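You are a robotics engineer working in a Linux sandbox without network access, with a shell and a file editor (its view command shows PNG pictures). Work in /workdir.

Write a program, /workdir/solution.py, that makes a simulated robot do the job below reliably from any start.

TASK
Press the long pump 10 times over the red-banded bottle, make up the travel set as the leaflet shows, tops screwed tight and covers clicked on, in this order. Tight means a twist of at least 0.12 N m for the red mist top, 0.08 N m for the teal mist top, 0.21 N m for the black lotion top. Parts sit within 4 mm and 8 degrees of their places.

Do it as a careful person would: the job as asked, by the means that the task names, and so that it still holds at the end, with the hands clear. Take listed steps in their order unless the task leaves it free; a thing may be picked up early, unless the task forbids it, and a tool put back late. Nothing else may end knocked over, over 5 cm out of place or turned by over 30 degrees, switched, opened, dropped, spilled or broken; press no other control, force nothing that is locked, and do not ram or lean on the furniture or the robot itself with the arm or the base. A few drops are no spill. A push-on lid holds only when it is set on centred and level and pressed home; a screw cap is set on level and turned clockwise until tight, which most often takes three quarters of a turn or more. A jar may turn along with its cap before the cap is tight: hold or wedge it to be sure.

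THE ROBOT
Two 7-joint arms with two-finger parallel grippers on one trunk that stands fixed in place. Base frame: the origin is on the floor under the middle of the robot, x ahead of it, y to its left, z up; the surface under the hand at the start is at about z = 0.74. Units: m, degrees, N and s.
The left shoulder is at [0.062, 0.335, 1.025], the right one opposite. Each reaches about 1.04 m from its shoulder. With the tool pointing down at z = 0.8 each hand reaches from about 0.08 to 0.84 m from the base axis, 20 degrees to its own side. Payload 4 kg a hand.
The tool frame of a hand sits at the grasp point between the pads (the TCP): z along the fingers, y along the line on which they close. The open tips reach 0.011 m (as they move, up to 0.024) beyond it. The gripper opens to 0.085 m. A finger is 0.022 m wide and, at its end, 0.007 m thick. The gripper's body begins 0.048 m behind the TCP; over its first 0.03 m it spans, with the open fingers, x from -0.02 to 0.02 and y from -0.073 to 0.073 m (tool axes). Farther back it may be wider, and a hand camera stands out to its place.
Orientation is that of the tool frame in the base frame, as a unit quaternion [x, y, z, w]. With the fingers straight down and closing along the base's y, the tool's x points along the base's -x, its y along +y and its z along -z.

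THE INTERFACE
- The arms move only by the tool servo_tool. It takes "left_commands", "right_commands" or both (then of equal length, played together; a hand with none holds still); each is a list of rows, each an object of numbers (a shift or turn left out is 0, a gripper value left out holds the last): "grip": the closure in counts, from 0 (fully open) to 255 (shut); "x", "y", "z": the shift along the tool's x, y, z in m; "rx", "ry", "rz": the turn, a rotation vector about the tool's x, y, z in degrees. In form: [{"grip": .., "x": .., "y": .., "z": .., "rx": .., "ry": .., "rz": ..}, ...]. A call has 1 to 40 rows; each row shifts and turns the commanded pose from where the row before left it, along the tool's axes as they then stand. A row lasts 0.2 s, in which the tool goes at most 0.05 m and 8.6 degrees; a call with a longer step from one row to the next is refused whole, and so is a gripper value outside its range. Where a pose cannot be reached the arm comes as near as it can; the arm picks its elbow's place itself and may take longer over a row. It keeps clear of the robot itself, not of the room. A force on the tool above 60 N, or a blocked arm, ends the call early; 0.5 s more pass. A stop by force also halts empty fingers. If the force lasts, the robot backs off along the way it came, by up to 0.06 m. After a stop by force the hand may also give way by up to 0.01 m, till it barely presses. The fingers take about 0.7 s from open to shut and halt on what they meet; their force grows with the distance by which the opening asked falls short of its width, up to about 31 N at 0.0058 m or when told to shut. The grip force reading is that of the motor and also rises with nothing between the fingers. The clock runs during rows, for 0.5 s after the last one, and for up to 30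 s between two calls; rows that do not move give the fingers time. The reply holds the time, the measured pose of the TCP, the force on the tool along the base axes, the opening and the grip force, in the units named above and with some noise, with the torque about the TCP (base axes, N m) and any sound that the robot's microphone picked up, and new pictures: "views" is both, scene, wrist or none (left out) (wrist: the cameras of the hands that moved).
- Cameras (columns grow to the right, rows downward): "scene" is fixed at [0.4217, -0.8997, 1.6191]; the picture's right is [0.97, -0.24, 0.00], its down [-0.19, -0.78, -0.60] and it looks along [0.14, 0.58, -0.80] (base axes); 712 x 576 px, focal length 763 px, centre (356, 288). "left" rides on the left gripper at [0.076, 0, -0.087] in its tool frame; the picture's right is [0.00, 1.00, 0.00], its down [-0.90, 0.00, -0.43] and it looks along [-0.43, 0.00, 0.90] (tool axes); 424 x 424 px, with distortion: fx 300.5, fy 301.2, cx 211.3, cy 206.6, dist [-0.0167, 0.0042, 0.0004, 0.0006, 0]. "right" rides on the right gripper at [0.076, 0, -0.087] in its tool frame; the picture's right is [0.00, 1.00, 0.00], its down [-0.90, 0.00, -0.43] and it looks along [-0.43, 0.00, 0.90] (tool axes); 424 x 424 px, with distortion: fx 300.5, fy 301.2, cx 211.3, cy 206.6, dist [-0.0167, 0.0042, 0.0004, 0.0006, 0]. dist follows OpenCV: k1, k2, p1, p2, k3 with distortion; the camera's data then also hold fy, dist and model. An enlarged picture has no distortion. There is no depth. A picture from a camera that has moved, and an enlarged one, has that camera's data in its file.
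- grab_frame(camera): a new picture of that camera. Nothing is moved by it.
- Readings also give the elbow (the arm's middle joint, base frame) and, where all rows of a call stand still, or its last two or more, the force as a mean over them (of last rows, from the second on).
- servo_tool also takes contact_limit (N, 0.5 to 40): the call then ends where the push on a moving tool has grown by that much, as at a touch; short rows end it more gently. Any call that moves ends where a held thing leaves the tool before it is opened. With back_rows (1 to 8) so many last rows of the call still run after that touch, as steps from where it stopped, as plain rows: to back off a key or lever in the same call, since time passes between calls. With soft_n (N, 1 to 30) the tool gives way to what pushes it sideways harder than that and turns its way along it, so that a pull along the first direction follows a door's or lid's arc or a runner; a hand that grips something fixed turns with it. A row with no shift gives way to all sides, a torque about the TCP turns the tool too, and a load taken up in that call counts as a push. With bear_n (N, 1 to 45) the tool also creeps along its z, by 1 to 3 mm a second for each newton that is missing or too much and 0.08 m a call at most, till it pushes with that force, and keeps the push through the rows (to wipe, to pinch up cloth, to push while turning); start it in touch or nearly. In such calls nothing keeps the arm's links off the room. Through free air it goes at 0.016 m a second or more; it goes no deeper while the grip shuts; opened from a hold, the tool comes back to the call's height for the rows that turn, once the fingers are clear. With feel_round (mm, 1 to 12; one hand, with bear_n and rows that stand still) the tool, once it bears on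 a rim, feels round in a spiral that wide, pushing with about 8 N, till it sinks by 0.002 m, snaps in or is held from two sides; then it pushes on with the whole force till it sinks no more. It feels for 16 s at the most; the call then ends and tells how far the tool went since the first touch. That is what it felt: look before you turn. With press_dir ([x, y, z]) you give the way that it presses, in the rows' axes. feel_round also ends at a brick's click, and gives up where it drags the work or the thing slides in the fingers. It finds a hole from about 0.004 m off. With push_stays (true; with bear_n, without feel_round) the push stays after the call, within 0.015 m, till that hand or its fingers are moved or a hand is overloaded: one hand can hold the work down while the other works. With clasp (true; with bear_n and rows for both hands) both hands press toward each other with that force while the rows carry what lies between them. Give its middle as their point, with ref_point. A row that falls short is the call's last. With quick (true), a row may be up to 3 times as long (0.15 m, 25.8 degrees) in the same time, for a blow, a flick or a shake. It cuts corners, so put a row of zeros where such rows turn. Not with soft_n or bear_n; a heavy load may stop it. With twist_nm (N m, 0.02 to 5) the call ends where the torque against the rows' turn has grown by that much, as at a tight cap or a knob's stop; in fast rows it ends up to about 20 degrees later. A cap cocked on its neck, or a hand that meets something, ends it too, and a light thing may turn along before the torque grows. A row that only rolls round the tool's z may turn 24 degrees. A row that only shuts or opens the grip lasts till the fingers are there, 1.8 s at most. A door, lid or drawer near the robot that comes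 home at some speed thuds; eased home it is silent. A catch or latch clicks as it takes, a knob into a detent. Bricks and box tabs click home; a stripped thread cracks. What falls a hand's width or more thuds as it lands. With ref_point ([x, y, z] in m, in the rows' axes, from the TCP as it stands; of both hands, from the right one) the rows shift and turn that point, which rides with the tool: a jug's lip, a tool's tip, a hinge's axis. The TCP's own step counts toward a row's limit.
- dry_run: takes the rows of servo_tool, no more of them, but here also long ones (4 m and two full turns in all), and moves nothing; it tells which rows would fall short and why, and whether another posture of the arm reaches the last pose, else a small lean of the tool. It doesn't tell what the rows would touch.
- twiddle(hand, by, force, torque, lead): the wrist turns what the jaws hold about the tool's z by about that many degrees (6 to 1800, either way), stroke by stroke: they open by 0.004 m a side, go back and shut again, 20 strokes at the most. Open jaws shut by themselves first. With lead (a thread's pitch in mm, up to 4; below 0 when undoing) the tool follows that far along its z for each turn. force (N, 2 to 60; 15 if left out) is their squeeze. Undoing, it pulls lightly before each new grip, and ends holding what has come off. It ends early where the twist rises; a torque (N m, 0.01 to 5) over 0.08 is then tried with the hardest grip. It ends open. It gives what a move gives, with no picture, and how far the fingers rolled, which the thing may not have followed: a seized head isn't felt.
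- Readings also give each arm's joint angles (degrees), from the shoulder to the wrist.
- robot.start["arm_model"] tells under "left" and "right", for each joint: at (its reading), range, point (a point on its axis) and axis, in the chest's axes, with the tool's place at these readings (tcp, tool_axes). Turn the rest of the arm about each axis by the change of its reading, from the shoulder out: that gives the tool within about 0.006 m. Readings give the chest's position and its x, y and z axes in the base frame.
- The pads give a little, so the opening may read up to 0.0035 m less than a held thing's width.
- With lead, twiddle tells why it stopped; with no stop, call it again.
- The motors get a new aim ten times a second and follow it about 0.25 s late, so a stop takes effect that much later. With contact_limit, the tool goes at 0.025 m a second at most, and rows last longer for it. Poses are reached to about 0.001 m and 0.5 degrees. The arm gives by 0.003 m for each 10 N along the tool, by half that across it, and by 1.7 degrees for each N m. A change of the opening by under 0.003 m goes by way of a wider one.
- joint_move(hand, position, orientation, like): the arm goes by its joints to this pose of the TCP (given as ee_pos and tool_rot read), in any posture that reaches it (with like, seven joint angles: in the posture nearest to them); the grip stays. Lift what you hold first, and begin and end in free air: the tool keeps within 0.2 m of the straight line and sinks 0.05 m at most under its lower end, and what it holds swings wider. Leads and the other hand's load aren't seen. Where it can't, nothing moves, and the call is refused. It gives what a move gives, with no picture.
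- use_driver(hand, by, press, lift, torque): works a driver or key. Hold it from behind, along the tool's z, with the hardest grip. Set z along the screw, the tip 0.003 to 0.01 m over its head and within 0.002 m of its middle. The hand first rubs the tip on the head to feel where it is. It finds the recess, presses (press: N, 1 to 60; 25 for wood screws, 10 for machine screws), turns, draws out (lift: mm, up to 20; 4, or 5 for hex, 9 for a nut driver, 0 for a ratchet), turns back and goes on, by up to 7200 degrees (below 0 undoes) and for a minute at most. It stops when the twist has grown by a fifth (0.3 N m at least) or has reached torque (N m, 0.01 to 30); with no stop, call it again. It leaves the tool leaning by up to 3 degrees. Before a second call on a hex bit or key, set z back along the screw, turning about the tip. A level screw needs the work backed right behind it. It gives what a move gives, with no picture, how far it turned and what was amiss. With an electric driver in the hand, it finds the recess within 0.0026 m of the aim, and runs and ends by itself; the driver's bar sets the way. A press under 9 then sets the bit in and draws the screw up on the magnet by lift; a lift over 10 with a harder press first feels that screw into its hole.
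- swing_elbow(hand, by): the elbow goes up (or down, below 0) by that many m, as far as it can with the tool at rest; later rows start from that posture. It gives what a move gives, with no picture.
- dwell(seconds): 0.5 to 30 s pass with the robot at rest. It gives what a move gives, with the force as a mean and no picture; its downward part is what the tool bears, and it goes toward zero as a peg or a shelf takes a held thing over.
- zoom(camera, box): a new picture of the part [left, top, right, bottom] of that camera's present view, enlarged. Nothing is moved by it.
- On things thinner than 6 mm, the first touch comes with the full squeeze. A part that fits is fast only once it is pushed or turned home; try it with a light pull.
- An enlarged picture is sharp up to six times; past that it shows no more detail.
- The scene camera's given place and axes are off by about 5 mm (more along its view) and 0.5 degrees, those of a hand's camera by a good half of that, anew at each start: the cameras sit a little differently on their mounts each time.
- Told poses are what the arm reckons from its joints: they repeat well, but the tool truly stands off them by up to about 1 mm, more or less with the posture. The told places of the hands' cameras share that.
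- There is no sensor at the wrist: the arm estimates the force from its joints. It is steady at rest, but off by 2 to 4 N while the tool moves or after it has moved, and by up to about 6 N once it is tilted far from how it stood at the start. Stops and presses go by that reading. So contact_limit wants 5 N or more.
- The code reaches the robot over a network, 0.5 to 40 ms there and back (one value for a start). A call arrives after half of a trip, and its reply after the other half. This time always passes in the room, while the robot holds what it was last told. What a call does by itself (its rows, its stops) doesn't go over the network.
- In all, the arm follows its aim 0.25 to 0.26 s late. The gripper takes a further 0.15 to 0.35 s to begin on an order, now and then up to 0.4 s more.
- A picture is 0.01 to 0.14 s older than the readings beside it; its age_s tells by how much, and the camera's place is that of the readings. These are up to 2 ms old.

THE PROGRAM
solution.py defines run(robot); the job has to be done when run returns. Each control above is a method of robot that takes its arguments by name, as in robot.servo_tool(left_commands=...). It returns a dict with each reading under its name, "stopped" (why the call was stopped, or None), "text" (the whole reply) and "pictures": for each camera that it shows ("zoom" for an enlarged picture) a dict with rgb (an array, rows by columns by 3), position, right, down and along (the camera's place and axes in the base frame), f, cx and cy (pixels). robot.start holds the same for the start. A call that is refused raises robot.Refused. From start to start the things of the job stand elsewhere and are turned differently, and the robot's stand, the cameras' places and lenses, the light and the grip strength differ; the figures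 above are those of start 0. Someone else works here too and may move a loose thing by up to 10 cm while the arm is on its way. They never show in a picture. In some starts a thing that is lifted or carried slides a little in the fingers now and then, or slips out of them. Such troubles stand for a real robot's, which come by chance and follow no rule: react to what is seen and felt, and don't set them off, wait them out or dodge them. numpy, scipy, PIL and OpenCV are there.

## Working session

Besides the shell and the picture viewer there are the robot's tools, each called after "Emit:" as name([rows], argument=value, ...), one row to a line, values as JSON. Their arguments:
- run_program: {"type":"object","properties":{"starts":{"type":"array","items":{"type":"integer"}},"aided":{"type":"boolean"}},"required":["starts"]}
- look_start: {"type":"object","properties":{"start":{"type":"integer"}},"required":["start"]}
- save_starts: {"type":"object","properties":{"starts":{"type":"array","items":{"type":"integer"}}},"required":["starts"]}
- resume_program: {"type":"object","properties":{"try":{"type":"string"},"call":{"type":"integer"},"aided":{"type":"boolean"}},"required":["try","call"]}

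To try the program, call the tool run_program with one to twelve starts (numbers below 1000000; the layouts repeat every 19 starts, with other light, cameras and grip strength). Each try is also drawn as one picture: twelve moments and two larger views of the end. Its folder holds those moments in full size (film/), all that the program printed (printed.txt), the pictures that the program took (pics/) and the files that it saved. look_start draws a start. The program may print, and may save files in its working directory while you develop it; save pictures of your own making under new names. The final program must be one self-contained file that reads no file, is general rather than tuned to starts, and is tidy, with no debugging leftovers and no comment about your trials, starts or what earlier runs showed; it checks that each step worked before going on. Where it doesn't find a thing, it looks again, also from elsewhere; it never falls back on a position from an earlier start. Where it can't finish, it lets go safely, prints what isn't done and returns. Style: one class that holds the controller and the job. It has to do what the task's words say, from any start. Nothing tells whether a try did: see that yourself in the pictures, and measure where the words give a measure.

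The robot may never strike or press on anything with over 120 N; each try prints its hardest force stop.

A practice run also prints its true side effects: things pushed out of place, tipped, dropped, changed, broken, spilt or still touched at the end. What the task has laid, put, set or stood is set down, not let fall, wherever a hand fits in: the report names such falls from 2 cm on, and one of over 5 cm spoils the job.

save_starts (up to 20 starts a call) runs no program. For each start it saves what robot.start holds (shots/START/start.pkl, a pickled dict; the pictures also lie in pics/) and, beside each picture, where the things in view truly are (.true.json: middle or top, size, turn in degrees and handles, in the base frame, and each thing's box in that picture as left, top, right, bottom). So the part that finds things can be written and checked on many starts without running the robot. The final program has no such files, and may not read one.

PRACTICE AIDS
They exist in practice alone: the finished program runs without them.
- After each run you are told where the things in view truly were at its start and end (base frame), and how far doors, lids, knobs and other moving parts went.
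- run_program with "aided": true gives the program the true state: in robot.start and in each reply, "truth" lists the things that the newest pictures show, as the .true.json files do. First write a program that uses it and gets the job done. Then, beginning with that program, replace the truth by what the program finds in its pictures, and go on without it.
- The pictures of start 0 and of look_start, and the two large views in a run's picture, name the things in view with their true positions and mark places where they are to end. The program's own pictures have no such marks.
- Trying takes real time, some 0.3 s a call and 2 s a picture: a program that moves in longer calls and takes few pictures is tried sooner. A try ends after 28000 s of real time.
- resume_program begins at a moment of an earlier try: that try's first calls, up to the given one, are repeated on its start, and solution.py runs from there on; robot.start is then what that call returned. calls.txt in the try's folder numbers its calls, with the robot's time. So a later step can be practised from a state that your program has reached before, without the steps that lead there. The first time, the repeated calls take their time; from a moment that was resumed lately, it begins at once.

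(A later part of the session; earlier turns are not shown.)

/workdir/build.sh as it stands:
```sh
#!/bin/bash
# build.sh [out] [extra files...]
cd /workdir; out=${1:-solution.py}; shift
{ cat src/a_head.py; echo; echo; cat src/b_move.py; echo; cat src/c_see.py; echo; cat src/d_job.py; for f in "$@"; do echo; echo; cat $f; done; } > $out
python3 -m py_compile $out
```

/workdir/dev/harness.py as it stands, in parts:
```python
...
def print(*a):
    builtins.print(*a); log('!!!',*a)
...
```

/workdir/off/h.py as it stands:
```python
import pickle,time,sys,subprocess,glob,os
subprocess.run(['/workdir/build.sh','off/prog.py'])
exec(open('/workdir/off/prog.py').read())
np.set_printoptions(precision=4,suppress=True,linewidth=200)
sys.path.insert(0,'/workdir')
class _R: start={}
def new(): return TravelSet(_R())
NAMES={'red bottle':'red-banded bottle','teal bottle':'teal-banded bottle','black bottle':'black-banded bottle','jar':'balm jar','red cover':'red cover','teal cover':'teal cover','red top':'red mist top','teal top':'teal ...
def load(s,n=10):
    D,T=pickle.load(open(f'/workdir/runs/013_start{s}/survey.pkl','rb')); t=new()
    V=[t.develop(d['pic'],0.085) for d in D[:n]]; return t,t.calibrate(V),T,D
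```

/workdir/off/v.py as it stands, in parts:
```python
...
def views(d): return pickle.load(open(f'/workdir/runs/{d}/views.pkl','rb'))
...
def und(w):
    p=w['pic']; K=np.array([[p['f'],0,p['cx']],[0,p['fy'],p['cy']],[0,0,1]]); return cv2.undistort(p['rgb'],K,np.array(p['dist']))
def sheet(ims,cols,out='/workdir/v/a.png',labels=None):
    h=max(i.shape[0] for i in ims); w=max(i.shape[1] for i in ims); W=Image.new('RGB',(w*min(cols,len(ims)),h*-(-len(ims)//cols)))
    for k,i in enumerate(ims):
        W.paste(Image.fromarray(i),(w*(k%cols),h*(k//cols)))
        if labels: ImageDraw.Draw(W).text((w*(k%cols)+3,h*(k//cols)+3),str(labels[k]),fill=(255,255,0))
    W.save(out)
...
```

```bash
cd /workdir && cat src/d_job.py; cat dev/harness.py; cat lg.sh; cat off/v.py
```

```text
    # ---------------------------------------------------------------- handling

    def grip_costs(self, name, poses, lift=0.03):
        """The hazard of getting the fingers to these grips and away again."""
        balls = hand_balls(open_gap(name))
        ways = [shifted(poses, back=back) for back in (0, 0.025, 0.05, 0.075)] + [shifted(poses, up=lift)]
        return sum(self.hazard(way, balls, [name]) for way in ways)

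    def grips(self, name, goal, yaws):
        """The poses to grip a thing in, the best first, given its goal and the hand's yaws there."""
        thing = self.things[name]
        turns = YAWS
        if name in ('caddy', 'black top'):
            turns = thing['yaw'] + 180 * np.arange(-3, 4)
        poses, costs = [], []
        for pitch in PITCHES:
            here = gripping(name, thing['place'], thing['base'], turns, pitch)
            there = gripping(name, goal['place'], goal['base'], yaws, pitch)
            change = yaws - turns[:, None]
            onward = self.grip_costs(name, there, goal['lift']) + np.abs(change) * (1 + abs(pitch) / 10) / 600
            if name == 'caddy':
                onward[np.abs(wrap(change - goal['yaw'] + thing['yaw'])) > 20] = np.inf
            poses.append(here)
            costs.append(self.grip_costs(name, here, LIFTS[kind_of(name)]) + onward.min(1) + abs(pitch) / 30)
        return best_first(np.vstack(poses), np.concatenate(costs))

    def fetch(self, name, goal, yaws=YAWS):
        """Pick a thing up, with a grip that also suits the place where it is to go."""
        if self.held:
            return
        width = GRIPS[kind_of(name)][0]
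        poses = self.grips(name, goal, yaws)
        yaw, pitch = poses[self.travel(shifted(poses, back=0.075), gap=open_gap(name)), 3:]
        self.confirm(name, self.look())
        thing = self.things[name]
        pose = gripping(name, thing['place'], thing['base'], yaw, pitch)
        self.settle(shifted(pose, back=0.06))
        if self.move([pose], step=0.005, contact_limit=7):
            self.glide([shifted(pose, back=0.075)])
            raise RuntimeError(f'the fingers met something on their way to the {name}')
        self.settle(pose)
        self.fingers(0)
        if not width - 0.005 < self.gap() < width + 0.003:
            self.fingers(open_gap(name))
            self.glide([shifted(pose, back=0.075)])
            raise RuntimeError(f'the fingers missed the {name}')
        place, rotation = self.frame()
        foot = rotation.inv().apply(np.r_[thing['place'], thing['base']] - place) * [1, 0, 1]
        self.held = {'name': name, 'foot': foot, 'turn': thing['yaw'] - yaw, 'pitch': pitch}
        self.glide([shifted(pose, up=LIFTS[kind_of(name)])], step=0.015)

    def confirm(self, name, view):
        """See that a thing is still in its place; if not, look for it, and have the step begun anew."""
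        if not self.spot(name, [view], self.things[name]['place'], 0.008):
            self.search(name)
            raise RuntimeError(f'the {name} has been moved')

    def carrying(self, place, base, yaw):
        """The poses that have the held thing upright with its foot at a place."""
        poses = np.stack(np.broadcast_arrays(*place, base, yaw, self.held['pitch']), -1)
        poses[..., :3] -= attitude(poses).apply(self.held['foot'])
        return poses

    def inspect_load(self, view):
        """See how the held thing sits in the fingers."""
        name = self.held['name']
        thing = self.things[name]
        place, fit = self.sharpen([view], self.shapes[name], thing['place'], thing['base'])
        if fit > SURE[kind_of(name)]:
            self.held['foot'] = self.held['foot'] + self.frame()[1].inv().apply(np.r_[place - thing['place'], 0])
            self.track_load()

    def lower(self, place, base, force=6):
        """Lower the held thing until it is borne; gives how far its foot then is over the base."""
        self.move([self.carrying(place, base - 0.005, self.pose()[3])], step=0.004, contact_limit=force)
        return self.things[self.held['name']]['base'] - base

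    def release(self, back=0.07):
        name, self.held = self.held['name'], None
        self.fingers(open_gap(name))
        self.glide([shifted(self.pose(), back=back)], step=0.02)

    def goal_yaws(self, goal, yaws):
        """The hand's yaws at which the held thing can go to its goal, the best first."""
        name = self.held['name']
        costs = self.grip_costs(name, self.carrying(goal['place'], goal['base'], yaws), goal['lift'])
        return best_first(yaws, costs + np.abs(yaws - self.pose()[3]) / 600)

    def set_down(self, goal, yaws=YAWS):
        """Stand the held thing on the table."""
        name = self.held['name']
        poses = self.carrying(goal['place'], goal['base'] + goal['lift'], self.goal_yaws(goal, yaws))
        self.settle(poses[self.travel(poses)], point=self.held['foot'])
        if abs(self.lower(goal['place'], goal['base'])) > 0.004:
            self.glide([shifted(self.pose(), up=0.015)])
            raise RuntimeError(f'the {name} did not come down on the table')
        self.things[name]['base'] = goal['base']
        self.release()

    def sight(self, shape, base, goal, yaws=YAWS):
        """Bring the held thing over its goal, and see both in one picture; gives the goal's true place."""
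        mark = np.r_[goal['place'], base + shape[:, 1].mean()]
        load, poses, costs = self.load_balls(), [], []
        for rank, yaw in enumerate(self.goal_yaws(goal, yaws)[:3]):
            for ahead, aside in itertools.product((0.015, 0, -0.03, -0.06), (0, -0.025, 0.025, -0.045, 0.045)):
                place = goal['place'] + ahead * heading(yaw) + aside * heading(yaw + 90)
                poses.append(self.carrying(place, goal['base'] + goal['lift'], yaw))
                ray = attitude(poses[-1]).inv().apply(mark - poses[-1][:3]) - CAMERA
                ray /= np.linalg.norm(ray)
                clear = np.linalg.norm(np.cross(load[:, :3] - CAMERA, ray), axis=1).min()
                costs.append(10 * rank + (np.arccos(ray @ CAMERA_AXIS) / 0.35) ** 4
                             + 3 * max(1 - clear / 0.014, 0) + 20 * np.hypot(ahead, aside))
        self.travel(best_first(poses, costs + self.hazard(poses, np.vstack([hand_balls(self.gap()), load]))))
        view = self.look()
        self.inspect_load(view)
        place, fit = self.sharpen([view], shape, goal['place'], base)
        if fit < SURE['mark']:
            self.search('caddy')
            raise RuntimeError('the caddy has been moved')
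        return place

    def insert(self, place, rim, base):
        """Lower the held thing past a rim on to its base, feeling for the way in where it catches."""
        name, yaw = self.held['name'], self.pose()[3]
        self.settle(self.carrying(place, self.things[name]['base'], yaw), point=self.held['foot'])
        if self.move([self.carrying(place, rim + 0.006, yaw)], step=0.005, contact_limit=7):
            raise RuntimeError(f'the {name} met something on its way down')
        self.settle(self.carrying(place, rim + 0.006, yaw), point=self.held['foot'])
        left = self.lower(place, base)
        if left > (rim - base) / 2:
            down = self.frame()[1].inv().apply([0, 0, -1])
            self.servo('right', [{}] * 5, bear_n=8, feel_round=4, press_dir=down.tolist())
            left = self.things[name]['base'] - base
        if left > min(0.004, (rim - base) / 2):
            raise RuntimeError(f'the {name} did not go in')

    # ---------------------------------------------------------------- the job

    def survey(self):
        """Look over the whole table and find every thing."""
        self.glide([np.r_[LEFT_PARK, max(self.pose('left')[3], 90), 0]], 'left')
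        views = []
        for pose in SURVEY:
            self.glide([pose])
            views.append(self.look())
        views = self.calibrate(views)
        for name in THINGS:
            self.spot(name, views, WORK_MIDDLE, WORK_HALF)
        if not set(THINGS) <= set(self.things):
            for pose in SURVEY[::-1]:
                self.glide([np.add(pose, [-0.03, 0.04, 0, 25, 0])])
                views.append(self.look())
            for name in THINGS:
                if name not in self.things and not self.spot(name, views, WORK_MIDDLE, WORK_HALF):
                    raise RuntimeError(f'the {name} is not to be found')
        self.map_table(views)

    def outlet(self):
        """Look at the pump from above; gives the place under its spout."""
        views = self.outlook('pump', ((165, -30), (195, -22)))
        if not (views and self.spot('pump', views, self.things['pump']['place'], 0.008)):
            self.search('pump')
            raise RuntimeError('the pump has been moved')
        pump = self.things['pump']
        pump['yaw'], fit = self.find_spout(views, pump['place'])
        if fit < SURE['spout']:
            raise RuntimeError('the spout of the pump does not show')
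        return pump['place'] + SPOUT_REACH * heading(pump['yaw'])

    def fill(self):
        """Stand the red bottle under the spout and press the pump."""
        name = 'red bottle'
        goal = {'place': self.outlet(), 'base': self.table, 'lift': 0.015}
        if self.held or np.linalg.norm(self.things[name]['place'] - goal['place']) > 0.004:
            self.fetch(name, goal)
            self.set_down(goal)
            self.confirm(name, self.look())
            if np.linalg.norm(self.things[name]['place'] - self.outlet()) > 0.004:
                raise RuntimeError('the red bottle is not under the spout')
        self.press()

    def press(self):
        """Press the pump's head down to its stop with the shut fingers, and let it rise, ten times."""
        head = np.r_[self.things['pump']['place'], self.table + PUMP_TALL]
        poses = np.array([[*head, yaw, pitch] for yaw in YAWS for pitch in (-35, -25, -15, 15, 25, 35)])
        corners = np.c_[0.011 * np.sign(poses[:, 4]), np.zeros(len(poses)), np.full(len(poses), finger_tip(0))]
        poses[:, :3] -= attitude(poses).apply(corners)
        costs = sum(self.hazard(shifted(poses, up=up), hand_balls(0), ['pump']) for up in (0.03, -PUMP_STROKE))
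        poses = best_first(poses, costs + np.abs(poses[:, 4]) / 60 + np.abs(poses[:, 3] - self.pose()[3]) / 300)
        pose = poses[self.travel(shifted(poses, up=0.03), gap=0)]
        depth = 0.036
        while self.presses < PUMP_PRESSES:
            self.settle(shifted(pose, up=0.008))
            self.nudge([0, 0, -0.008 - depth], rows=5)
            sunk = pose[2] - self.pose()[2]
            while self.presses == 0 or sunk < PUMP_STROKE - 0.002:
                self.nudge([0, 0, -0.004])
                depth, before, sunk = depth + 0.004, sunk, pose[2] - self.pose()[2]
                if sunk - before < 0.001 or depth > 0.06:
                    break
            self.nudge([0, 0, 0.008 + depth], rows=5)
            if not PUMP_STROKE - 0.004 < sunk < PUMP_STROKE + 0.006:
                self.glide([shifted(pose, up=0.03)])
                raise RuntimeError('the pump did not go down as it should')
            self.presses += 1
        self.glide([shifted(pose, up=0.03)])

    def holding(self, place, way):
        """The left hand's poses around a bottle in the caddy."""
        place = place - 0.011 * heading(way)
        return np.stack(np.broadcast_arrays(place[..., 0], place[..., 1], self.table + 0.057, way + 180.0, -80), -1)

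    def work_spot(self):
        """Where both hands best get at the caddy: its place and yaw, and the left hand's heading."""
        caddy = self.things['caddy']
        loose = [name for name in THINGS if kind_of(name) in ('bottle', 'cover', 'jar')]
        gone = ['caddy'] + [name for name in loose if kind_of(name) == 'bottle']
        best = (np.inf, None)
        for way, side in itertools.product(range(-92, -43, 8), (-90, 90)):
            yaw = way + side
            places = grid((0.47, -0.26), (0.18, 0.28), 0.02).reshape(-1, 2)
            skin = places[:, None] + np.unique(skin_of('caddy', yaw)[:, :2], axis=0)
            points = np.dstack([skin, np.full(skin.shape[:2], self.table + 0.028)])
            room = self.distances(points.reshape(-1, 3), ['caddy', 'left'], 'right').reshape(len(places), -1).min(1)
            room = np.minimum(room, skin[..., 0].min(1) - self.table_edge - 0.01)
            askew = np.abs(wrap(azimuth(places - SHOULDER['left'][:2]) - way))
            costs = 0.03 / np.maximum(room, 1e-4) + (askew / 30) ** 2 + np.linalg.norm(places - caddy['place'], axis=1)
            for name in loose:
                offset = self.things[name]['place'] - places
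                apart = np.hypot(np.maximum(np.abs(offset @ heading(yaw)) - 0.075, 0), offset @ heading(way))
                near = 0.06 if kind_of(name) == 'bottle' else 0.068
                costs += np.where(apart < near, np.inf, np.maximum(1 - (apart - near) / 0.045, 0) ** 2)
            usable = np.isfinite(costs) & (room > 0.01) & (askew < 30)
            places, costs = places[usable], costs[usable]
            if not len(places):
                continue
            for tint in ('red', 'black'):
                holes = places + HOLES[tint] * heading(yaw)
                hold = self.holding(holes, way)
                for poses in (hold, shifted(hold, back=0.06), 0.6 * shifted(hold, back=0.06) + 0.4 * LEFT_WAIT):
                    costs += self.hazard(poses, hand_balls(0.042), gone + ['right'], 'left')
                for turn in STROKE:
                    costs += self.hazard(gripping('top', holes, self.table + 0.12, way + turn, 0),
                                         hand_balls(0.035), gone + ['left'])
            costs += np.min([self.hazard(gripping('jar', places + HOLES['jar'] * heading(yaw), self.table,
                                                  (yaw + turn) % 360, pitch), hand_balls(0.058), gone + ['left'])
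                             for turn, pitch in ((0, -35), (180, 35))], 0)
            if costs.min() < best[0]:
                best = costs.min(), (places[costs.argmin()], yaw, way)
        if not best[1]:
            raise RuntimeError('there is no free spot for the caddy')
        return best[1]

    def place_caddy(self):
        """Stand the caddy where the left hand can hold the bottles in it."""
        place, yaw, self.way = self.work_spot()
        goal = {'place': place, 'base': self.table, 'yaw': yaw, 'lift': 0.015}
        self.fetch('caddy', goal, yaw + 180 * np.arange(-1, 4))
        self.set_down(goal, wrap(yaw - self.held['turn']) + 360 * np.arange(2))
        self.glide([shifted(self.pose(), up=0.08)])
        self.confirm('caddy', self.look())

    def stow(self, name):
        """Stand a bottle or the jar in its hole."""
        slot = name.split()[0]
        goal = {'place': self.hole(slot), 'base': self.table + CADDY_FLOOR, 'lift': 0.075}
        self.fetch(name, goal)
        place = self.sight(*self.mark_of(slot), goal)
        self.things['caddy']['place'] += place - goal['place']
        self.insert(place, self.table + CADDY_TOP, goal['base'])
        self.things[name]['base'] = goal['base']
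        self.release()
        self.placed.append(name)

    def hold_bottle(self, place):
        """Take hold of a bottle in the caddy with the left hand."""
        pose = self.holding(place, self.way)
        self.travel(shifted(pose, back=0.05), 'left', gap=0.041)
        self.settle(shifted(pose, back=0.035), 'left')
        if self.move([pose], 'left', step=0.005, contact_limit=7):
            raise RuntimeError('the left hand met something on its way to the bottle')
        self.settle(pose, 'left')
        self.fingers(0, 'left')
        if not 0.026 < self.gap('left') < 0.034:
            raise RuntimeError('the left hand missed the bottle')

    def free_bottle(self):
        self.fingers(0.041, 'left')
        self.glide([shifted(self.pose('left'), back=0.055)], 'left', step=0.015)

    def regrip(self, yaw):
        """Let go of a top, and take it again from straight above at another yaw."""
        name = self.held['name']
        top = self.things[name]
        self.release(back=0.045)
        pose = gripping(name, top['place'], top['base'], yaw, 0)
        self.glide([shifted(pose, up=0.045)])
        if self.move([pose], step=0.005, contact_limit=7):
            raise RuntimeError(f'the fingers met something on their way to the {name}')
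        self.settle(pose)
        self.fingers(0)
        place, rotation = self.frame()
        foot = rotation.inv().apply(np.r_[top['place'], top['base']] - place) * [1, 0, 1]
        self.held = {'name': name, 'foot': foot, 'turn': top['yaw'] - yaw, 'pitch': 0}
        self.track_load()

    def wind(self, degrees, lead=0.0, **options):
        """Turn the held top clockwise in strokes; tells whether that was stopped on the way."""
        name, last = self.held['name'], self.way + STROKE[-1]
        while degrees > 2:
            if self.pose()[3] < last + 10:
                self.regrip(self.pose()[3] + 180)
            top, yaw = self.things[name], self.pose()[3]
            stroke = min(degrees, yaw - last)
            turns = np.linspace(0, stroke, int(stroke / 7.5) + 2)[1:]
            path = self.carrying(top['place'], top['base'] - lead * turns / 360, yaw - turns)
            if self.move(list(path), **options):
                return True
            degrees -= stroke
        return False

    def screw(self, tint):
        """Set a top on its bottle and screw it tight, while the left hand holds the bottle."""
        name, bottle = tint + ' top', self.things[tint + ' bottle']
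        goal = {'place': bottle['place'], 'base': bottle['base'] + TOP_SET, 'lift': TUBE_LONG + 0.022}
        yaws = np.array([self.way + STROKE[0]], float)
        self.fetch(name, goal, yaws)
        self.hold_bottle(self.sight(self.shapes[tint + ' bottle'], bottle['base'], goal, yaws))
        bottle['place'] = self.sight(self.shapes[tint + ' bottle'], bottle['base'], goal, yaws)
        self.insert(bottle['place'], bottle['base'] + BOTTLE_TALL, goal['base'])
        self.nudge([0, 0, -0.0015])
        if not self.wind(900, THREAD_PITCH, twist_nm=TWIST[tint] + 0.15):
            raise RuntimeError(f'the {name} does not get tight')
        self.free_bottle()
        self.wind((self.things[name]['yaw'] - self.things['caddy']['yaw']) % 360)
        self.release()
        self.placed.append(name)

    def cover(self, tint):
        """Press a cover on to its top until it clicks."""
        name, top = tint + ' cover', self.things[tint + ' top']
        goal = {'place': top['place'], 'base': top['base'] + COVER_SEAT, 'lift': 0.075}
        self.fetch(name, goal)
        place = self.sight(self.shapes[tint + ' top'], top['base'], goal)
        self.settle(self.carrying(place, top['base'] + 0.046, self.pose()[3]), point=self.held['foot'])
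        self.lower(place, goal['base'])
        for _ in range(8):
            self.nudge([0, 0, -0.003])
            if 'click' in self.now['text']:
                break
        self.release()
        self.placed.append(name)

    def call_left(self):
        """Bring the left hand in, level, to wait beside the work."""
        self.now.update(self.robot.joint_move(hand='left', position=LEFT_WAIT[:3].tolist(), like=LEFT_POSTURE,
                                              orientation=attitude(LEFT_WAIT).as_quat().tolist()))

    def steps(self):
        return ([('looking over the table', self.survey), ('filling the red bottle', self.fill),
                 ('placing the caddy', self.place_caddy)]
                + [(f'the {tint} bottle', partial(self.stow, tint + ' bottle')) for tint in COLOURS]
                + [('bringing the left hand in', self.call_left)]
                + [(f'the {tint} top', partial(self.screw, tint)) for tint in COLOURS]
                + [('taking the left hand away', partial(self.travel, LEFT_WAIT, 'left'))]
                + [(f'the {tint} cover', partial(self.cover, tint)) for tint in COLOURS[:2]]
                + [('the jar', partial(self.stow, 'jar'))])

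    def work(self):
        steps = self.steps()
        for index, (title, step) in enumerate(steps):
            for _ in range(4):
                try:
                    step()
                    break
                except (RuntimeError, self.robot.Refused) as trouble:
                    print(f'{title}: {trouble}')
            else:
                print('Not done:', ', '.join(title for title, _ in steps[index:]))
                return
        self.glide([shifted(self.pose(), up=0.1)])
        print('The travel set is made up.')


def run(robot):
    TravelSet(robot).work()
# ======================= development harness =======================
import builtins, pickle, time, traceback, base64, zlib
np.set_printoptions(precision=4, suppress=True, linewidth=220)
NAMES={'red bottle':'red-banded bottle','teal bottle':'teal-banded bottle','black bottle':'black-banded bottle','jar':'balm jar','red cover':'red cover','teal cover':'teal cover','red top':'red mist top','teal top':'teal mist top','black top':'black lotion top','caddy':'bamboo caddy','pump':'round sanitiser bottle','rack':'drying stand','leaflet':'travel set leaflet'}
_log=open('log.txt','w')
def log(*a): builtins.print(*a,file=_log,flush=True)
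def print(*a):
    builtins.print(*a); log('!!!',*a)
def extra(r): return [l for l in r['text'].split('\n') if l and not l.startswith(('left_','right_','chest','clock','right joints','left joints'))]
class Proxy:
    def __init__(s,robot,n=0):
        s.r=robot; s.start=robot.start; s.Refused=robot.Refused; s.n=n; s.T={}; s.seen={}; s.job=None; s.take(robot.start)
    def take(s,r):
        for t in r.get('truth') or []:
            old=s.T.get(t['name']); s.T[t['name']]=t; s.seen[t['name']]=s.n
            if old and 'arcade' not in t['name'] and (np.linalg.norm(np.subtract(old['centre'],t['centre']))>0.004 or abs(old.get('tilt',0)-t.get('tilt',0))>3):
                log('      ~',t['name'],old['centre'],'->',t['centre'],'yaw',t.get('yaw'),'tilt',t.get('tilt'))
    def __getattr__(s,name):
        def call(**kw):
            s.n+=1
            try: r=getattr(s.r,name)(**kw)
            except s.Refused as e:
                log('  #%d %s REFUSED %s'%(s.n,name,str(e)[:200])); raise
            if name=='dry_run':
                if 'short' in r['text']: log('  #%d dry'%s.n,r['text'][:230].replace('\n',' '))
                return r
            h=kw.get('hand') or ('left' if 'left_commands' in kw else 'right')
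            if h+'_ee_pos' in r:
                rows=kw.get(h+'_commands') or []
                R=Rotation.from_quat(r[h+'_tool_rot']); yaw=azimuth(R.apply([0,1,0]))-90; f=R.apply([0,0,1])
                opt=' '.join('%s=%s'%(k[:5],v) for k,v in kw.items() if k in('contact_limit','twist_nm','bear_n','feel_round','views'))
                log('  #%d %.1f %s%d %s'%(s.n,r['clock'],h[0] if name=='servo_tool' else name,len(rows),opt),np.array(r[h+'_ee_pos']),'y%.1f p%.1f'%(yaw%360,np.degrees(np.arctan2(f[:2]@heading(yaw),-f[2]))),'F',r[h+'_contact_force'],'Tz',r[h+'_ft_torque'][2],'g',r[h+'_finger_gap'],'j',np.round(r[h+'_joint angles']).astype(int).tolist(),(r['stopped'] or '')[:90],' '.join(e[:160] for e in extra(r) if not e.startswith('stopped')) if r['stopped'] or 'heard' in r['text'] or 'feel_round' in kw else '')
            s.take(r); return r
        return call
def foot_of(t):
    c=np.array(t['centre']); return c
STATE=('mount','table','things','held','placed','way','clutter','table_edge','presses')
class Dev(TravelSet):
    def __init__(s,robot):
        super().__init__(robot); s.views=[]; s.depth=0; s.title=''
    def state(s): return {k:getattr(s,k) for k in s.__dict__ if k not in('robot','now','shapes','views','depth','title')}
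    def look(s):
        v=super().look()
        s.views.append(dict(n=s.robot.n,title=s.title,pic=s.now['pictures']['right'],gap=s.gap(),pose=s.pose(),frame=s.frame(),held=pickle.loads(pickle.dumps(s.held)),things=pickle.loads(pickle.dumps(s.things)),truth={k:t for k,t in s.robot.T.items() if s.robot.seen[k]==s.robot.n},mount=s.mount,table=s.table,placed=list(s.placed)))
        return v
    def err(s,name,place=None):
        t=s.robot.T.get(NAMES.get(name))
        if not t or name not in s.things: return ''
        p=s.things[name]['place'] if place is None else place
        return '%s err %s tilt %s z %s/%.4f yaw %s/%.0f (age %d)'%(name,((p-t['centre'][:2])*1000).round(1),t.get('tilt'),t.get('foot_top_z'),s.things[name]['base'],t.get('yaw'),wrap(s.things[name]['yaw']),s.robot.n-s.robot.seen[t['name']])
    def spot(s,name,views,centre,half):
        s.fits=[]; ok=super().spot(name,views,centre,half); log('    spot',ok,'fit %.2f'%max(s.fits or [0]),s.err(name) or name); return ok
    def sharpen(s,*a):
        r=super().sharpen(*a); s.fits=getattr(s,'fits',[])+[r[1]]; return r
    def inspect_load(s,view):
        n=s.held['name']; log('    load before',s.err(n)); s.fits=[]; super().inspect_load(view); log('    load after ',s.err(n),'fit',np.round(s.fits,2),'foot',s.held['foot'])
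    def sight(s,shape,base,goal,*a):
        p=super().sight(shape,base,goal,*a); log('    sight shift',((p-goal['place'])*1000).round(1),'fit %.2f'%s.fits[-1],p); return p
    def find_spout(s,views,place):
        r=super().find_spout(views,place); t=s.robot.T.get('long pump')
        log('    spout',r,azimuth(np.subtract(t['centre'],t['handles'][0])) if t else ''); return r
    def work_spot(s):
        r=super().work_spot(); log('    work spot',r); return r
    def save(s):
        pickle.dump(s.views,open('views.pkl','wb'))
    def steps(s):
        def wrapped(i,title,step):
            def go():
                s.title=title; t0=time.process_time()
                log('== %d %s  call %d clock %.1f'%(i,title,s.robot.n,s.now['clock']))
                if not hasattr(s,'mark%d'%i):
                    setattr(s,'mark%d'%i,1); pickle.dump((s.robot.n,{k:v for k,v in s.state().items() if not k.startswith('mark')}),open('state%02d.pkl'%i,'wb'))
                try: step()
                finally: log('   cpu %.1f'%(time.process_time()-t0)); s.save()
            return go
        return [(t,wrapped(i,t,f)) for i,(t,f) in enumerate(super().steps())][FIRST:LAST]
FIRST,LAST,RESUME=0,99,None
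def begin(robot):
    n,state=pickle.loads(zlib.decompress(base64.b64decode(RESUME))) if RESUME else (0,{})
    job=Dev(Proxy(robot,n)); job.__dict__.update(state); return job
def run(robot):
    job=begin(robot)
    try: job.work()
    except Exception: log(traceback.format_exc()); raise
    finally: job.save()
#!/bin/bash
# lg.sh dir from to [all]
awk "/== $2 /{f=1} /== $3 /{f=0} f" runs/$1/log.txt | sed 's/views=wrist/V/; s/ \+/ /g; s/stopped in row \([0-9]*\) ([a-z]* hand): /STOP\1 /; s/the force on the tool changed by as muc.*h as you allowed//; s/the force on the tool changed by as .*//; s/ j \[[^]]*\]//; s/np.float64//g; s/ -> /→/' | if [ -z "$4" ]; then grep -v -E '^ #[0-9]+ [0-9.]+ [lr][0-9]+ (V )?\[[^S]*$' ; else cat; fi | cut -c1-${W:-170}
from h import *
from PIL import Image, ImageDraw
def views(d): return pickle.load(open(f'/workdir/runs/{d}/views.pkl','rb'))
def dev(w):
    t=new(); t.mount,t.table,t.things,t.held,t.placed=w['mount'],w['table'],pickle.loads(pickle.dumps(w['things'])),pickle.loads(pickle.dumps(w['held'])),w['placed']
    return t,t.develop(w['pic'],w['gap'])
def und(w):
    p=w['pic']; K=np.array([[p['f'],0,p['cx']],[0,p['fy'],p['cy']],[0,0,1]]); return cv2.undistort(p['rgb'],K,np.array(p['dist']))
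def sheet(ims,cols,out='/workdir/v/a.png',labels=None):
    h=max(i.shape[0] for i in ims); w=max(i.shape[1] for i in ims); W=Image.new('RGB',(w*min(cols,len(ims)),h*-(-len(ims)//cols)))
    for k,i in enumerate(ims):
        W.paste(Image.fromarray(i),(w*(k%cols),h*(k//cols)))
        if labels: ImageDraw.Draw(W).text((w*(k%cols)+3,h*(k//cols)+3),str(labels[k]),fill=(255,255,0))
    W.save(out)
def crop(w,v,P,half,size=240):
    u=project(v,np.array(P,float)); M=np.array([[size/2/half,0,size/2-u[0]*size/2/half],[0,size/2/half,size/2-u[1]*size/2/half]])
    return cv2.warpAffine(und(w),M,(size,size),flags=cv2.INTER_CUBIC),M
```

```bash
cd /workdir && ls runs | tail -8; W=200 ./lg.sh 015_start3 2 3 all | head -90
```

```text
014_start15
014_start16
014_start17
014_start18
015_start11
015_start16
015_start3
015_start7
== 2 placing the caddy call 112 clock 165.2
 work spot (array([ 0.59, -0.4 ]), -142, -52)
 #114 170.4 r16 [ 0.613 -0.3419 0.8404] y262.9 p-0.2 F [0.6, -0.8, 1.4] Tz -0.01 g 0.0848 
 #115 171.1 r1 V [ 0.613 -0.3416 0.8407] y262.8 p-0.3 F [0.7, -0.6, 0.1] Tz -0.07 g 0.0848 
 spot True fit 0.96 caddy err [1.1 0.5] tilt 0 z [0.74, 0.77]/0.7410 yaw -97.0/-97 (age 0)
 #116 171.9 r1 [ 0.6134 -0.3408 0.8255] y262.8 p0.2 F [0.0, 0.6, 0.1] Tz -0.06 g 0.0848 
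 #117 172.6 r1 [ 0.6131 -0.3421 0.8251] y262.8 p0.2 F [-0.3, 0.2, 0.3] Tz -0.12 g 0.0848 
 #118 173.3 r1 [ 0.6134 -0.3411 0.8253] y262.8 p0.2 F [-0.3, 0.6, -0.6] Tz -0.1 g 0.0848 
 #119 174.0 r1 [ 0.6122 -0.342 0.8241] y262.7 p0.2 F [-0.7, -0.7, 0.1] Tz -0.03 g 0.0848 
 #120 177.1 r12 conta=7 [ 0.614 -0.341 0.7656] y262.8 p0.2 F [0.6, 0.8, 1.1] Tz -0.03 g 0.0848 
 #121 177.8 r1 [ 0.6128 -0.341 0.7658] y262.8 p-0.3 F [1.4, 0.2, -0.1] Tz -0.12 g 0.0848 
 #122 178.5 r1 [ 0.6133 -0.3414 0.7648] y262.8 p-0.3 F [0.6, -0.1, -0.6] Tz -0.1 g 0.0848 
 #123 180.3 r1 [ 0.6134 -0.3413 0.7648] y262.7 p-0.3 F [-1.2, 0.1, 0.7] Tz -0.05 g 0.068 
 #124 181.2 r2 [ 0.6127 -0.3417 0.78 ] y262.7 p0.3 F [-0.7, 0.3, -3.0] Tz -0.27 g 0.068 
 ~ bamboo caddy [0.614, -0.342, 0.755]→[0.613, -0.343, 0.77] yaw -97.0 tilt 1
 #126 185.1 r10 [ 0.5924 -0.3995 0.7943] y217.8 p-0.2 F [-5.9, 0.0, 26.0] Tz -0.07 g 0.0196 
 ~ bamboo caddy [0.613, -0.343, 0.77]→[0.595, -0.396, 0.755] yaw -135.0 tilt 0
 cpu 1.7
!!! placing the caddy: the caddy slipped out of the fingers
== 2 placing the caddy call 126 clock 185.1
 work spot (array([ 0.59, -0.4 ]), -142, -52)
 cpu 8.8
!!! placing the caddy: the right hand has no clear way
== 2 placing the caddy call 126 clock 185.1
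 work spot (array([ 0.59, -0.4 ]), -142, -52)
 cpu 8.6
!!! placing the caddy: the right hand has no clear way
== 2 placing the caddy call 126 clock 185.1
 work spot (array([ 0.59, -0.4 ]), -142, -52)
 cpu 8.4
!!! placing the caddy: the right hand has no clear way
!!! Not done: placing the caddy, the red bottle, the teal bottle, the black bottle, bringing the left hand in, the red top, the teal top, the black top, taking the left hand away, the red cover, the t
```

```bash
cd /workdir && W=200 ./lg.sh 015_start7 5 6 all | head -80
```

```text
== 5 the black bottle call 174 clock 245.7
 #176 251.2 r23 [ 0.6092 -0.6136 0.8833] y29.8 p-0.1 F [-0.9, -0.2, 0.9] Tz -0.02 g 0.0473 
 #177 251.9 r1 V [ 0.609 -0.6134 0.8843] y30.0 p-0.1 F [-1.0, -0.5, 1.1] Tz -0.14 g 0.0473 
 spot True fit 0.44 black bottle err [-0.5 -0. ] tilt 0 z [0.74, 0.831]/0.7404 yaw -122.0/0 (age 0)
 #178 252.7 r1 [ 0.6087 -0.6136 0.8713] y30.0 p-0.1 F [-0.6, -1.0, 0.9] Tz 0.06 g 0.0473 
 #179 253.4 r1 [ 0.6085 -0.6124 0.8706] y30.0 p-0.1 F [-1.1, -1.1, 0.5] Tz 0.0 g 0.0473 
 #180 254.1 r1 [ 0.6084 -0.6125 0.8706] y30.0 p-0.1 F [-1.0, -0.8, 0.4] Tz 0.0 g 0.0473 
 #181 254.8 r1 [ 0.6085 -0.6138 0.8719] y30.0 p-0.1 F [-1.8, -1.0, 0.5] Tz 0.0 g 0.0473 
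 #182 257.9 r13 conta=7 [ 0.6082 -0.6126 0.8102] y30.0 p-0.1 F [-0.4, -2.6, -0.2] Tz -0.02 g 0.0473 
 #183 258.6 r1 [ 0.608 -0.6128 0.8116] y30.0 p0.4 F [-1.1, -2.9, -0.9] Tz -0.01 g 0.0473 
 #184 259.3 r1 [ 0.609 -0.6136 0.8105] y30.0 p0.3 F [-0.9, -1.7, -0.1] Tz -0.03 g 0.0473 
 #185 260.0 r1 [ 0.6083 -0.6129 0.8118] y30.0 p0.4 F [-0.8, -1.9, -0.3] Tz -0.07 g 0.0473 
 #186 261.7 r1 [ 0.6082 -0.613 0.8118] y30.0 p0.4 F [-0.8, -1.8, -0.1] Tz -0.11 g 0.0307 
 #187 262.4 r1 [ 0.6082 -0.6123 0.8259] y30.0 p-0.1 F [-1.3, -3.2, -1.2] Tz 0.04 g 0.0307 
 ~ black-banded bottle [0.609, -0.612, 0.786]→[0.609, -0.612, 0.79] yaw -124.0 tilt 0
 #189 265.2 r11 [ 0.5065 -0.4427 0.8927] y30.0 p-0.1 F [-0.9, -2.4, 0.3] Tz -0.02 g 0.0307 
 ~ black-banded bottle [0.609, -0.612, 0.79]→[0.507, -0.442, 0.857] yaw -124.0 tilt 0
 #190 265.9 r1 V [ 0.5063 -0.4427 0.8926] y30.0 p-0.1 F [-0.6, -2.1, 0.1] Tz 0.0 g 0.0307 
 load before black bottle err [-1.1 -0.9] tilt 0 z [0.812, 0.903]/0.8212 yaw -124.0/0 (age 0)
 load after black bottle err [-5. -2.6] tilt 0 z [0.812, 0.903]/0.8212 yaw -124.0/0 (age 0) fit [0.31] foot [0.0046 0.0005 0.0714]
 sight shift [-0.1 0.5] fit 0.80 [ 0.4922 -0.4503]
 #191 266.6 r1 [ 0.497 -0.4485 0.8925] y30.0 p0.0 F [0.4, -1.3, 1.3] Tz -0.07 g 0.0307 
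 ~ black-banded bottle [0.507, -0.442, 0.857]→[0.498, -0.448, 0.857] yaw -124.0 tilt 0
 #192 267.4 r1 [ 0.4959 -0.4487 0.8922] y30.0 p-0.1 F [0.4, -1.6, 0.5] Tz 0.02 g 0.0307 
 #193 268.1 r1 [ 0.4975 -0.4486 0.8935] y30.0 p-0.1 F [0.7, -1.1, 0.1] Tz -0.04 g 0.0307 
 #194 268.8 r1 [ 0.4959 -0.4483 0.8921] y30.0 p-0.1 F [-0.1, -1.1, 0.3] Tz -0.07 g 0.0307 
 #195 271.4 r9 conta=7 [ 0.4966 -0.4487 0.8508] y30.1 p0.3 F [-0.7, -1.7, 1.4] Tz 0.06 g 0.0307 STOP9 
 ~ black-banded bottle [0.497, -0.448, 0.857]→[0.497, -0.448, 0.815] yaw -124.0 tilt 0
 cpu 0.6
!!! the black bottle: the black bottle met something on its way down
== 5 the black bottle call 195 clock 271.4
 #197 272.7 r3 [ 0.5092 -0.4408 0.8927] y29.7 p0.1 F [-1.3, -0.6, -0.6] Tz 0.03 g 0.0307 
 ~ black-banded bottle [0.497, -0.448, 0.815]→[0.51, -0.44, 0.857] yaw -124.0 tilt 0
 #198 273.4 r1 V [ 0.5092 -0.4406 0.8929] y29.7 p0.0 F [-1.6, -0.4, -0.9] Tz 0.01 g 0.0307 
 load before black bottle err [-4.8 -2.8] tilt 0 z [0.812, 0.903]/0.8215 yaw -124.0/-0 (age 0)
 load after black bottle err [-4.8 -2.8] tilt 0 z [0.812, 0.903]/0.8215 yaw -124.0/-0 (age 0) fit [0.13] foot [0.0046 0.0005 0.0714]
 sight shift [ 0.1 -0.2] fit 0.77 [ 0.4923 -0.4505]
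 #199 274.2 r1 [ 0.4961 -0.4488 0.8929] y29.5 p0.2 F [-1.1, -1.1, -1.1] Tz 0.01 g 0.0307 
 ~ black-banded bottle [0.51, -0.44, 0.858]→[0.497, -0.448, 0.858] yaw -124.0 tilt 0
 #200 274.9 r1 [ 0.4962 -0.4487 0.8927] y29.7 p-0.2 F [-1.4, -0.9, -1.1] Tz 0.03 g 0.0307 
 #201 275.6 r1 [ 0.4973 -0.4486 0.8924] y29.7 p-0.2 F [-1.7, -0.5, -1.1] Tz -0.02 g 0.0307 
 #202 276.3 r1 [ 0.4974 -0.4485 0.8932] y29.7 p-0.2 F [-1.5, -1.1, -0.6] Tz 0.0 g 0.0307 
 #203 278.8 r10 conta=7 [ 0.4955 -0.45 0.8487] y29.7 p-0.1 F [-2.1, -3.1, 0.4] Tz -0.01 g 0.0307 
 ~ black-banded bottle [0.498, -0.448, 0.858]→[0.496, -0.45, 0.813] yaw -124.0 tilt 0
 #204 279.5 r1 [ 0.4963 -0.4482 0.848 ] y29.7 p0.1 F [-2.3, -2.5, 1.4] Tz 0.06 g 0.0307 
 #205 280.2 r1 [ 0.4964 -0.4485 0.8479] y29.7 p0.1 F [-3.0, -2.1, 1.3] Tz 0.07 g 0.0307 
 #206 281.3 r9 conta=6 [ 0.4963 -0.449 0.8466] y29.5 p0.3 F [-2.3, -2.5, 0.5] Tz 0.05 g 0.0307 STOP3 
 #207 286.0 r5 bear_=8 feel_=4 [ 0.4942 -0.4475 0.8269] y29.7 p0.8 F [0.1, 0.8, 0.8] Tz -0.01 g 0.0307 STOP5 it sank and bears again, or is held from two sides; the com the right tool went since the f
 ~ black-banded bottle [0.497, -0.448, 0.812]→[0.495, -0.447, 0.792] yaw -124.0 tilt 0
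 cpu 0.2
!!! the black bottle: the black bottle did not go in
== 5 the black bottle call 207 clock 286.0
 cpu 5.3
!!! the black bottle: the right hand has no clear way
== 5 the black bottle call 207 clock 286.0
 cpu 5.3
!!! the black bottle: the right hand has no clear way
!!! Not done: the black bottle, bringing the left hand in, the red top, the teal top, the black top, taking the left hand away, the red cover, the teal cover, the jar
```

```bash
cd /workdir && ls runs/015_start3 runs/015_start3/film; tail -5 runs/015_start3/calls.txt | cut -c1-600; grep -n "#126" runs/015_start3/log.txt | cut -c1-500; grep -n "#207" runs/015_start7/log.txt | cut -c1-700; cat runs/015_start3/printed.txt | head
```

```text
runs/015_start3:
calls.txt
film
film.png
log.txt
pics
printed.txt
solution.py
state00.pkl
state01.pkl
state02.pkl
views.pkl

runs/015_start3/film:
00_0s.png
01_12s.png
02_23s.png
03_64s.png
04_77s.png
05_88s.png
06_101s.png
07_112s.png
08_125s.png
09_148s.png
10_167s.png
11_185s.png
122 178.5 s servo_tool
123 180.3 s servo_tool
124 181.2 s servo_tool
125 181.3 s dry_run
126 185.1 s servo_tool
165:  #126 185.1 r10  [ 0.5924 -0.3995  0.7943] y217.8 p-0.2 F [-5.9, 0.0, 26.0] Tz -0.07 g 0.0196 j [-33, 57, -48, 85, 46, 59, 11]  
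283:  #207 286.0 r5 bear_=8 feel_=4 [ 0.4942 -0.4475  0.8269] y29.7 p0.8 F [0.1, 0.8, 0.8] Tz -0.01 g 0.0307 j [-25, 36, -13, 104, 11, 42, -145] stopped in row 5 (right hand): it sank and bears again, or is held from two sides; the com the right tool went since the first touch: [-0.0024, 0.0015, -0.0201]
placing the caddy: the caddy slipped out of the fingers
placing the caddy: the right hand has no clear way
placing the caddy: the right hand has no clear way
placing the caddy: the right hand has no clear way
Not done: placing the caddy, the red bottle, the teal bottle, the black bottle, bringing the left hand in, the red top, the teal top, the black top, taking the left hand away, the red cover, the teal cover, the jar
```

```bash
cd /workdir && W=200 ./lg.sh 015_start11 5 6 | head -40;  W=200 ./lg.sh 015_start16 7 8 | grep -v '~' | head -60
```

```text
== 5 the black bottle call 172 clock 251.4
 spot False fit 0.01 black bottle err [1.2 0.4] tilt 0 z [0.74, 0.831]/0.7408 yaw 62.0/0 (age 0)
 spot True fit 0.42 black bottle err [0.8 0.1] tilt 0 z [0.74, 0.831]/0.7408 yaw 62.0/0 (age 0)
 cpu 1.0
!!! the black bottle: the black bottle has been moved
== 5 the black bottle call 184 clock 271.8
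 spot False fit -0.00 black bottle err [0.8 0.1] tilt 0 z [0.74, 0.831]/0.7408 yaw 62.0/0 (age 0)
 spot True fit 0.42 black bottle err [ 0.8 -0. ] tilt 0 z [0.74, 0.831]/0.7408 yaw 62.0/0 (age 0)
 cpu 1.0
!!! the black bottle: the black bottle has been moved
== 5 the black bottle call 196 clock 288.1
 spot False fit -0.03 black bottle err [ 0.8 -0. ] tilt 0 z [0.74, 0.831]/0.7408 yaw 62.0/0 (age 0)
 spot True fit 0.43 black bottle err [0.7 0.1] tilt 0 z [0.74, 0.831]/0.7408 yaw 62.0/0 (age 0)
 cpu 0.9
!!! the black bottle: the black bottle has been moved
== 5 the black bottle call 208 clock 304.3
 spot False fit -0.03 black bottle err [0.7 0.1] tilt 0 z [0.74, 0.831]/0.7408 yaw 62.0/0 (age 0)
 spot True fit 0.43 black bottle err [ 0.7 -0. ] tilt 0 z [0.74, 0.831]/0.7408 yaw 62.0/0 (age 0)
 cpu 1.0
!!! the black bottle: the black bottle has been moved
!!! Not done: the black bottle, bringing the left hand in, the red top, the teal top, the black top, taking the left hand away, the red cover, the teal cover, the jar
== 7 the red top call 199 clock 283.4
 spot True fit 0.75 red top err [ 0.3 -0.2] tilt 0 z [0.747, 0.84]/0.8211 yaw 180.0/-180 (age 0)
 #207 292.6 r12 conta=7 [ 0.6705 -0.1671 0.8487] y260.0 p-10.0 F [0.4, 0.3, 1.1] Tz 0.37 g 0.036 
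 load before red top err [-0.5 -0.4] tilt 0 z [0.852, 0.946]/0.9270 yaw 151.0/150 (age 0)
 load after red top err [0.8 0.4] tilt 0 z [0.852, 0.946]/0.9270 yaw 151.0/150 (age 0) fit [0.95] foot [-0.0004 0.0005 0.028 ]
 spot False fit 0.65 caddy err [0.9 0.1] tilt 0 z [0.74, 0.77]/0.7411 yaw 30.0/30 (age 0)
 spot True fit 0.77 caddy err [0.4 0.9] tilt 0 z [0.74, 0.77]/0.7411 yaw 30.0/30 (age 0)
 cpu 14.2
!!! the red top: the caddy has been moved
== 7 the red top call 255 clock 354.7
 load before red top err [1.3 0.6] tilt 1 z [0.854, 0.948]/0.9284 yaw 151.0/150 (age 0)
 load after red top err [1. 0.6] tilt 1 z [0.854, 0.948]/0.9284 yaw 151.0/150 (age 0) fit [0.95] foot [-0.0006 0.0003 0.028 ]
 spot True fit 0.65 caddy err [0.3 1. ] tilt 0 z [0.74, 0.77]/0.7411 yaw 30.0/30 (age 0)
 cpu 1.6
!!! the red top: the caddy has been moved
== 7 the red top call 267 clock 382.7
 load before red top err [0.7 0.8] tilt 0 z [0.852, 0.946]/0.9270 yaw 151.0/150 (age 0)
 load after red top err [0.6 1.2] tilt 0 z [0.852, 0.946]/0.9270 yaw 151.0/150 (age 0) fit [0.95] foot [-0.0003 -0. 0.028 ]
 spot True fit 0.65 caddy err [0.3 1. ] tilt 0 z [0.74, 0.77]/0.7411 yaw 30.0/30 (age 0)
 cpu 1.7
!!! the red top: the caddy has been moved
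== 7 the red top call 279 clock 401.6
 load before red top err [0.9 1.1] tilt 1 z [0.853, 0.947]/0.9275 yaw 151.0/150 (age 0)
 load after red top err [0.6 1. ] tilt 1 z [0.853, 0.947]/0.9275 yaw 151.0/150 (age 0) fit [0.96] foot [-0.0006 -0.0002 0.028 ]
 spot False fit 0.64 caddy err [0.3 1. ] tilt 0 z [0.74, 0.77]/0.7411 yaw 30.0/30 (age 0)
 spot True fit 0.76 caddy err [0.4 0.9] tilt 0 z [0.74, 0.77]/0.7411 yaw 30.0/30 (age 0)
 cpu 15.2
!!! the red top: the caddy has been moved
!!! Not done: the red top, the teal top, the black top, taking the left hand away, the red cover, the teal cover, the jar
```

```bash
cd /workdir && cat off/h.py && cat > off/t1.py <<'E'
from v import *
W=views('015_start16'); a=[w for w in W if w['title']=='the red top']
W2=views('015_start11'); b=[w for w in W2 if w['title']=='the black bottle']
W3=views('015_start7'); c=[w for w in W3 if w['title']=='the black bottle']
ims=[und(w) for w in (a[1],a[2],a[3],b[0],c[0],c[1])]
sheet(ims,3)
for w in (a[1],a[2],a[3],b[0],c[0],c[1]): print(w['n'],w['pose'].round(3))
E
PYTHONPATH=$PYTHONPATH:off python3 off/t1.py
```

```text
import pickle,time,sys,subprocess,glob,os
subprocess.run(['/workdir/build.sh','off/prog.py'])
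exec(open('/workdir/off/prog.py').read())
np.set_printoptions(precision=4,suppress=True,linewidth=200)
sys.path.insert(0,'/workdir')
class _R: start={}
def new(): return TravelSet(_R())
NAMES={'red bottle':'red-banded bottle','teal bottle':'teal-banded bottle','black bottle':'black-banded bottle','jar':'balm jar','red cover':'red cover','teal cover':'teal cover','red top':'red mist top','teal top':'teal mist top','black top':'black lotion top','caddy':'bamboo caddy','pump':'round sanitiser bottle'}
def load(s,n=10):
    D,T=pickle.load(open(f'/workdir/runs/013_start{s}/survey.pkl','rb')); t=new()
    V=[t.develop(d['pic'],0.085) for d in D[:n]]; return t,t.calibrate(V),T,D
213 [  0.394  -0.43    0.955 230.002  -9.801]
216 [ 0.439 -0.401  0.958 33.954 10.053]
219 [ 0.467 -0.418  0.957 83.867 10.334]
175 [  0.775  -0.375   0.885 190.031  -9.573]
177 [ 0.609 -0.613  0.884 30.018 -0.081]
190 [ 0.506 -0.443  0.893 30.018 -0.111]
```

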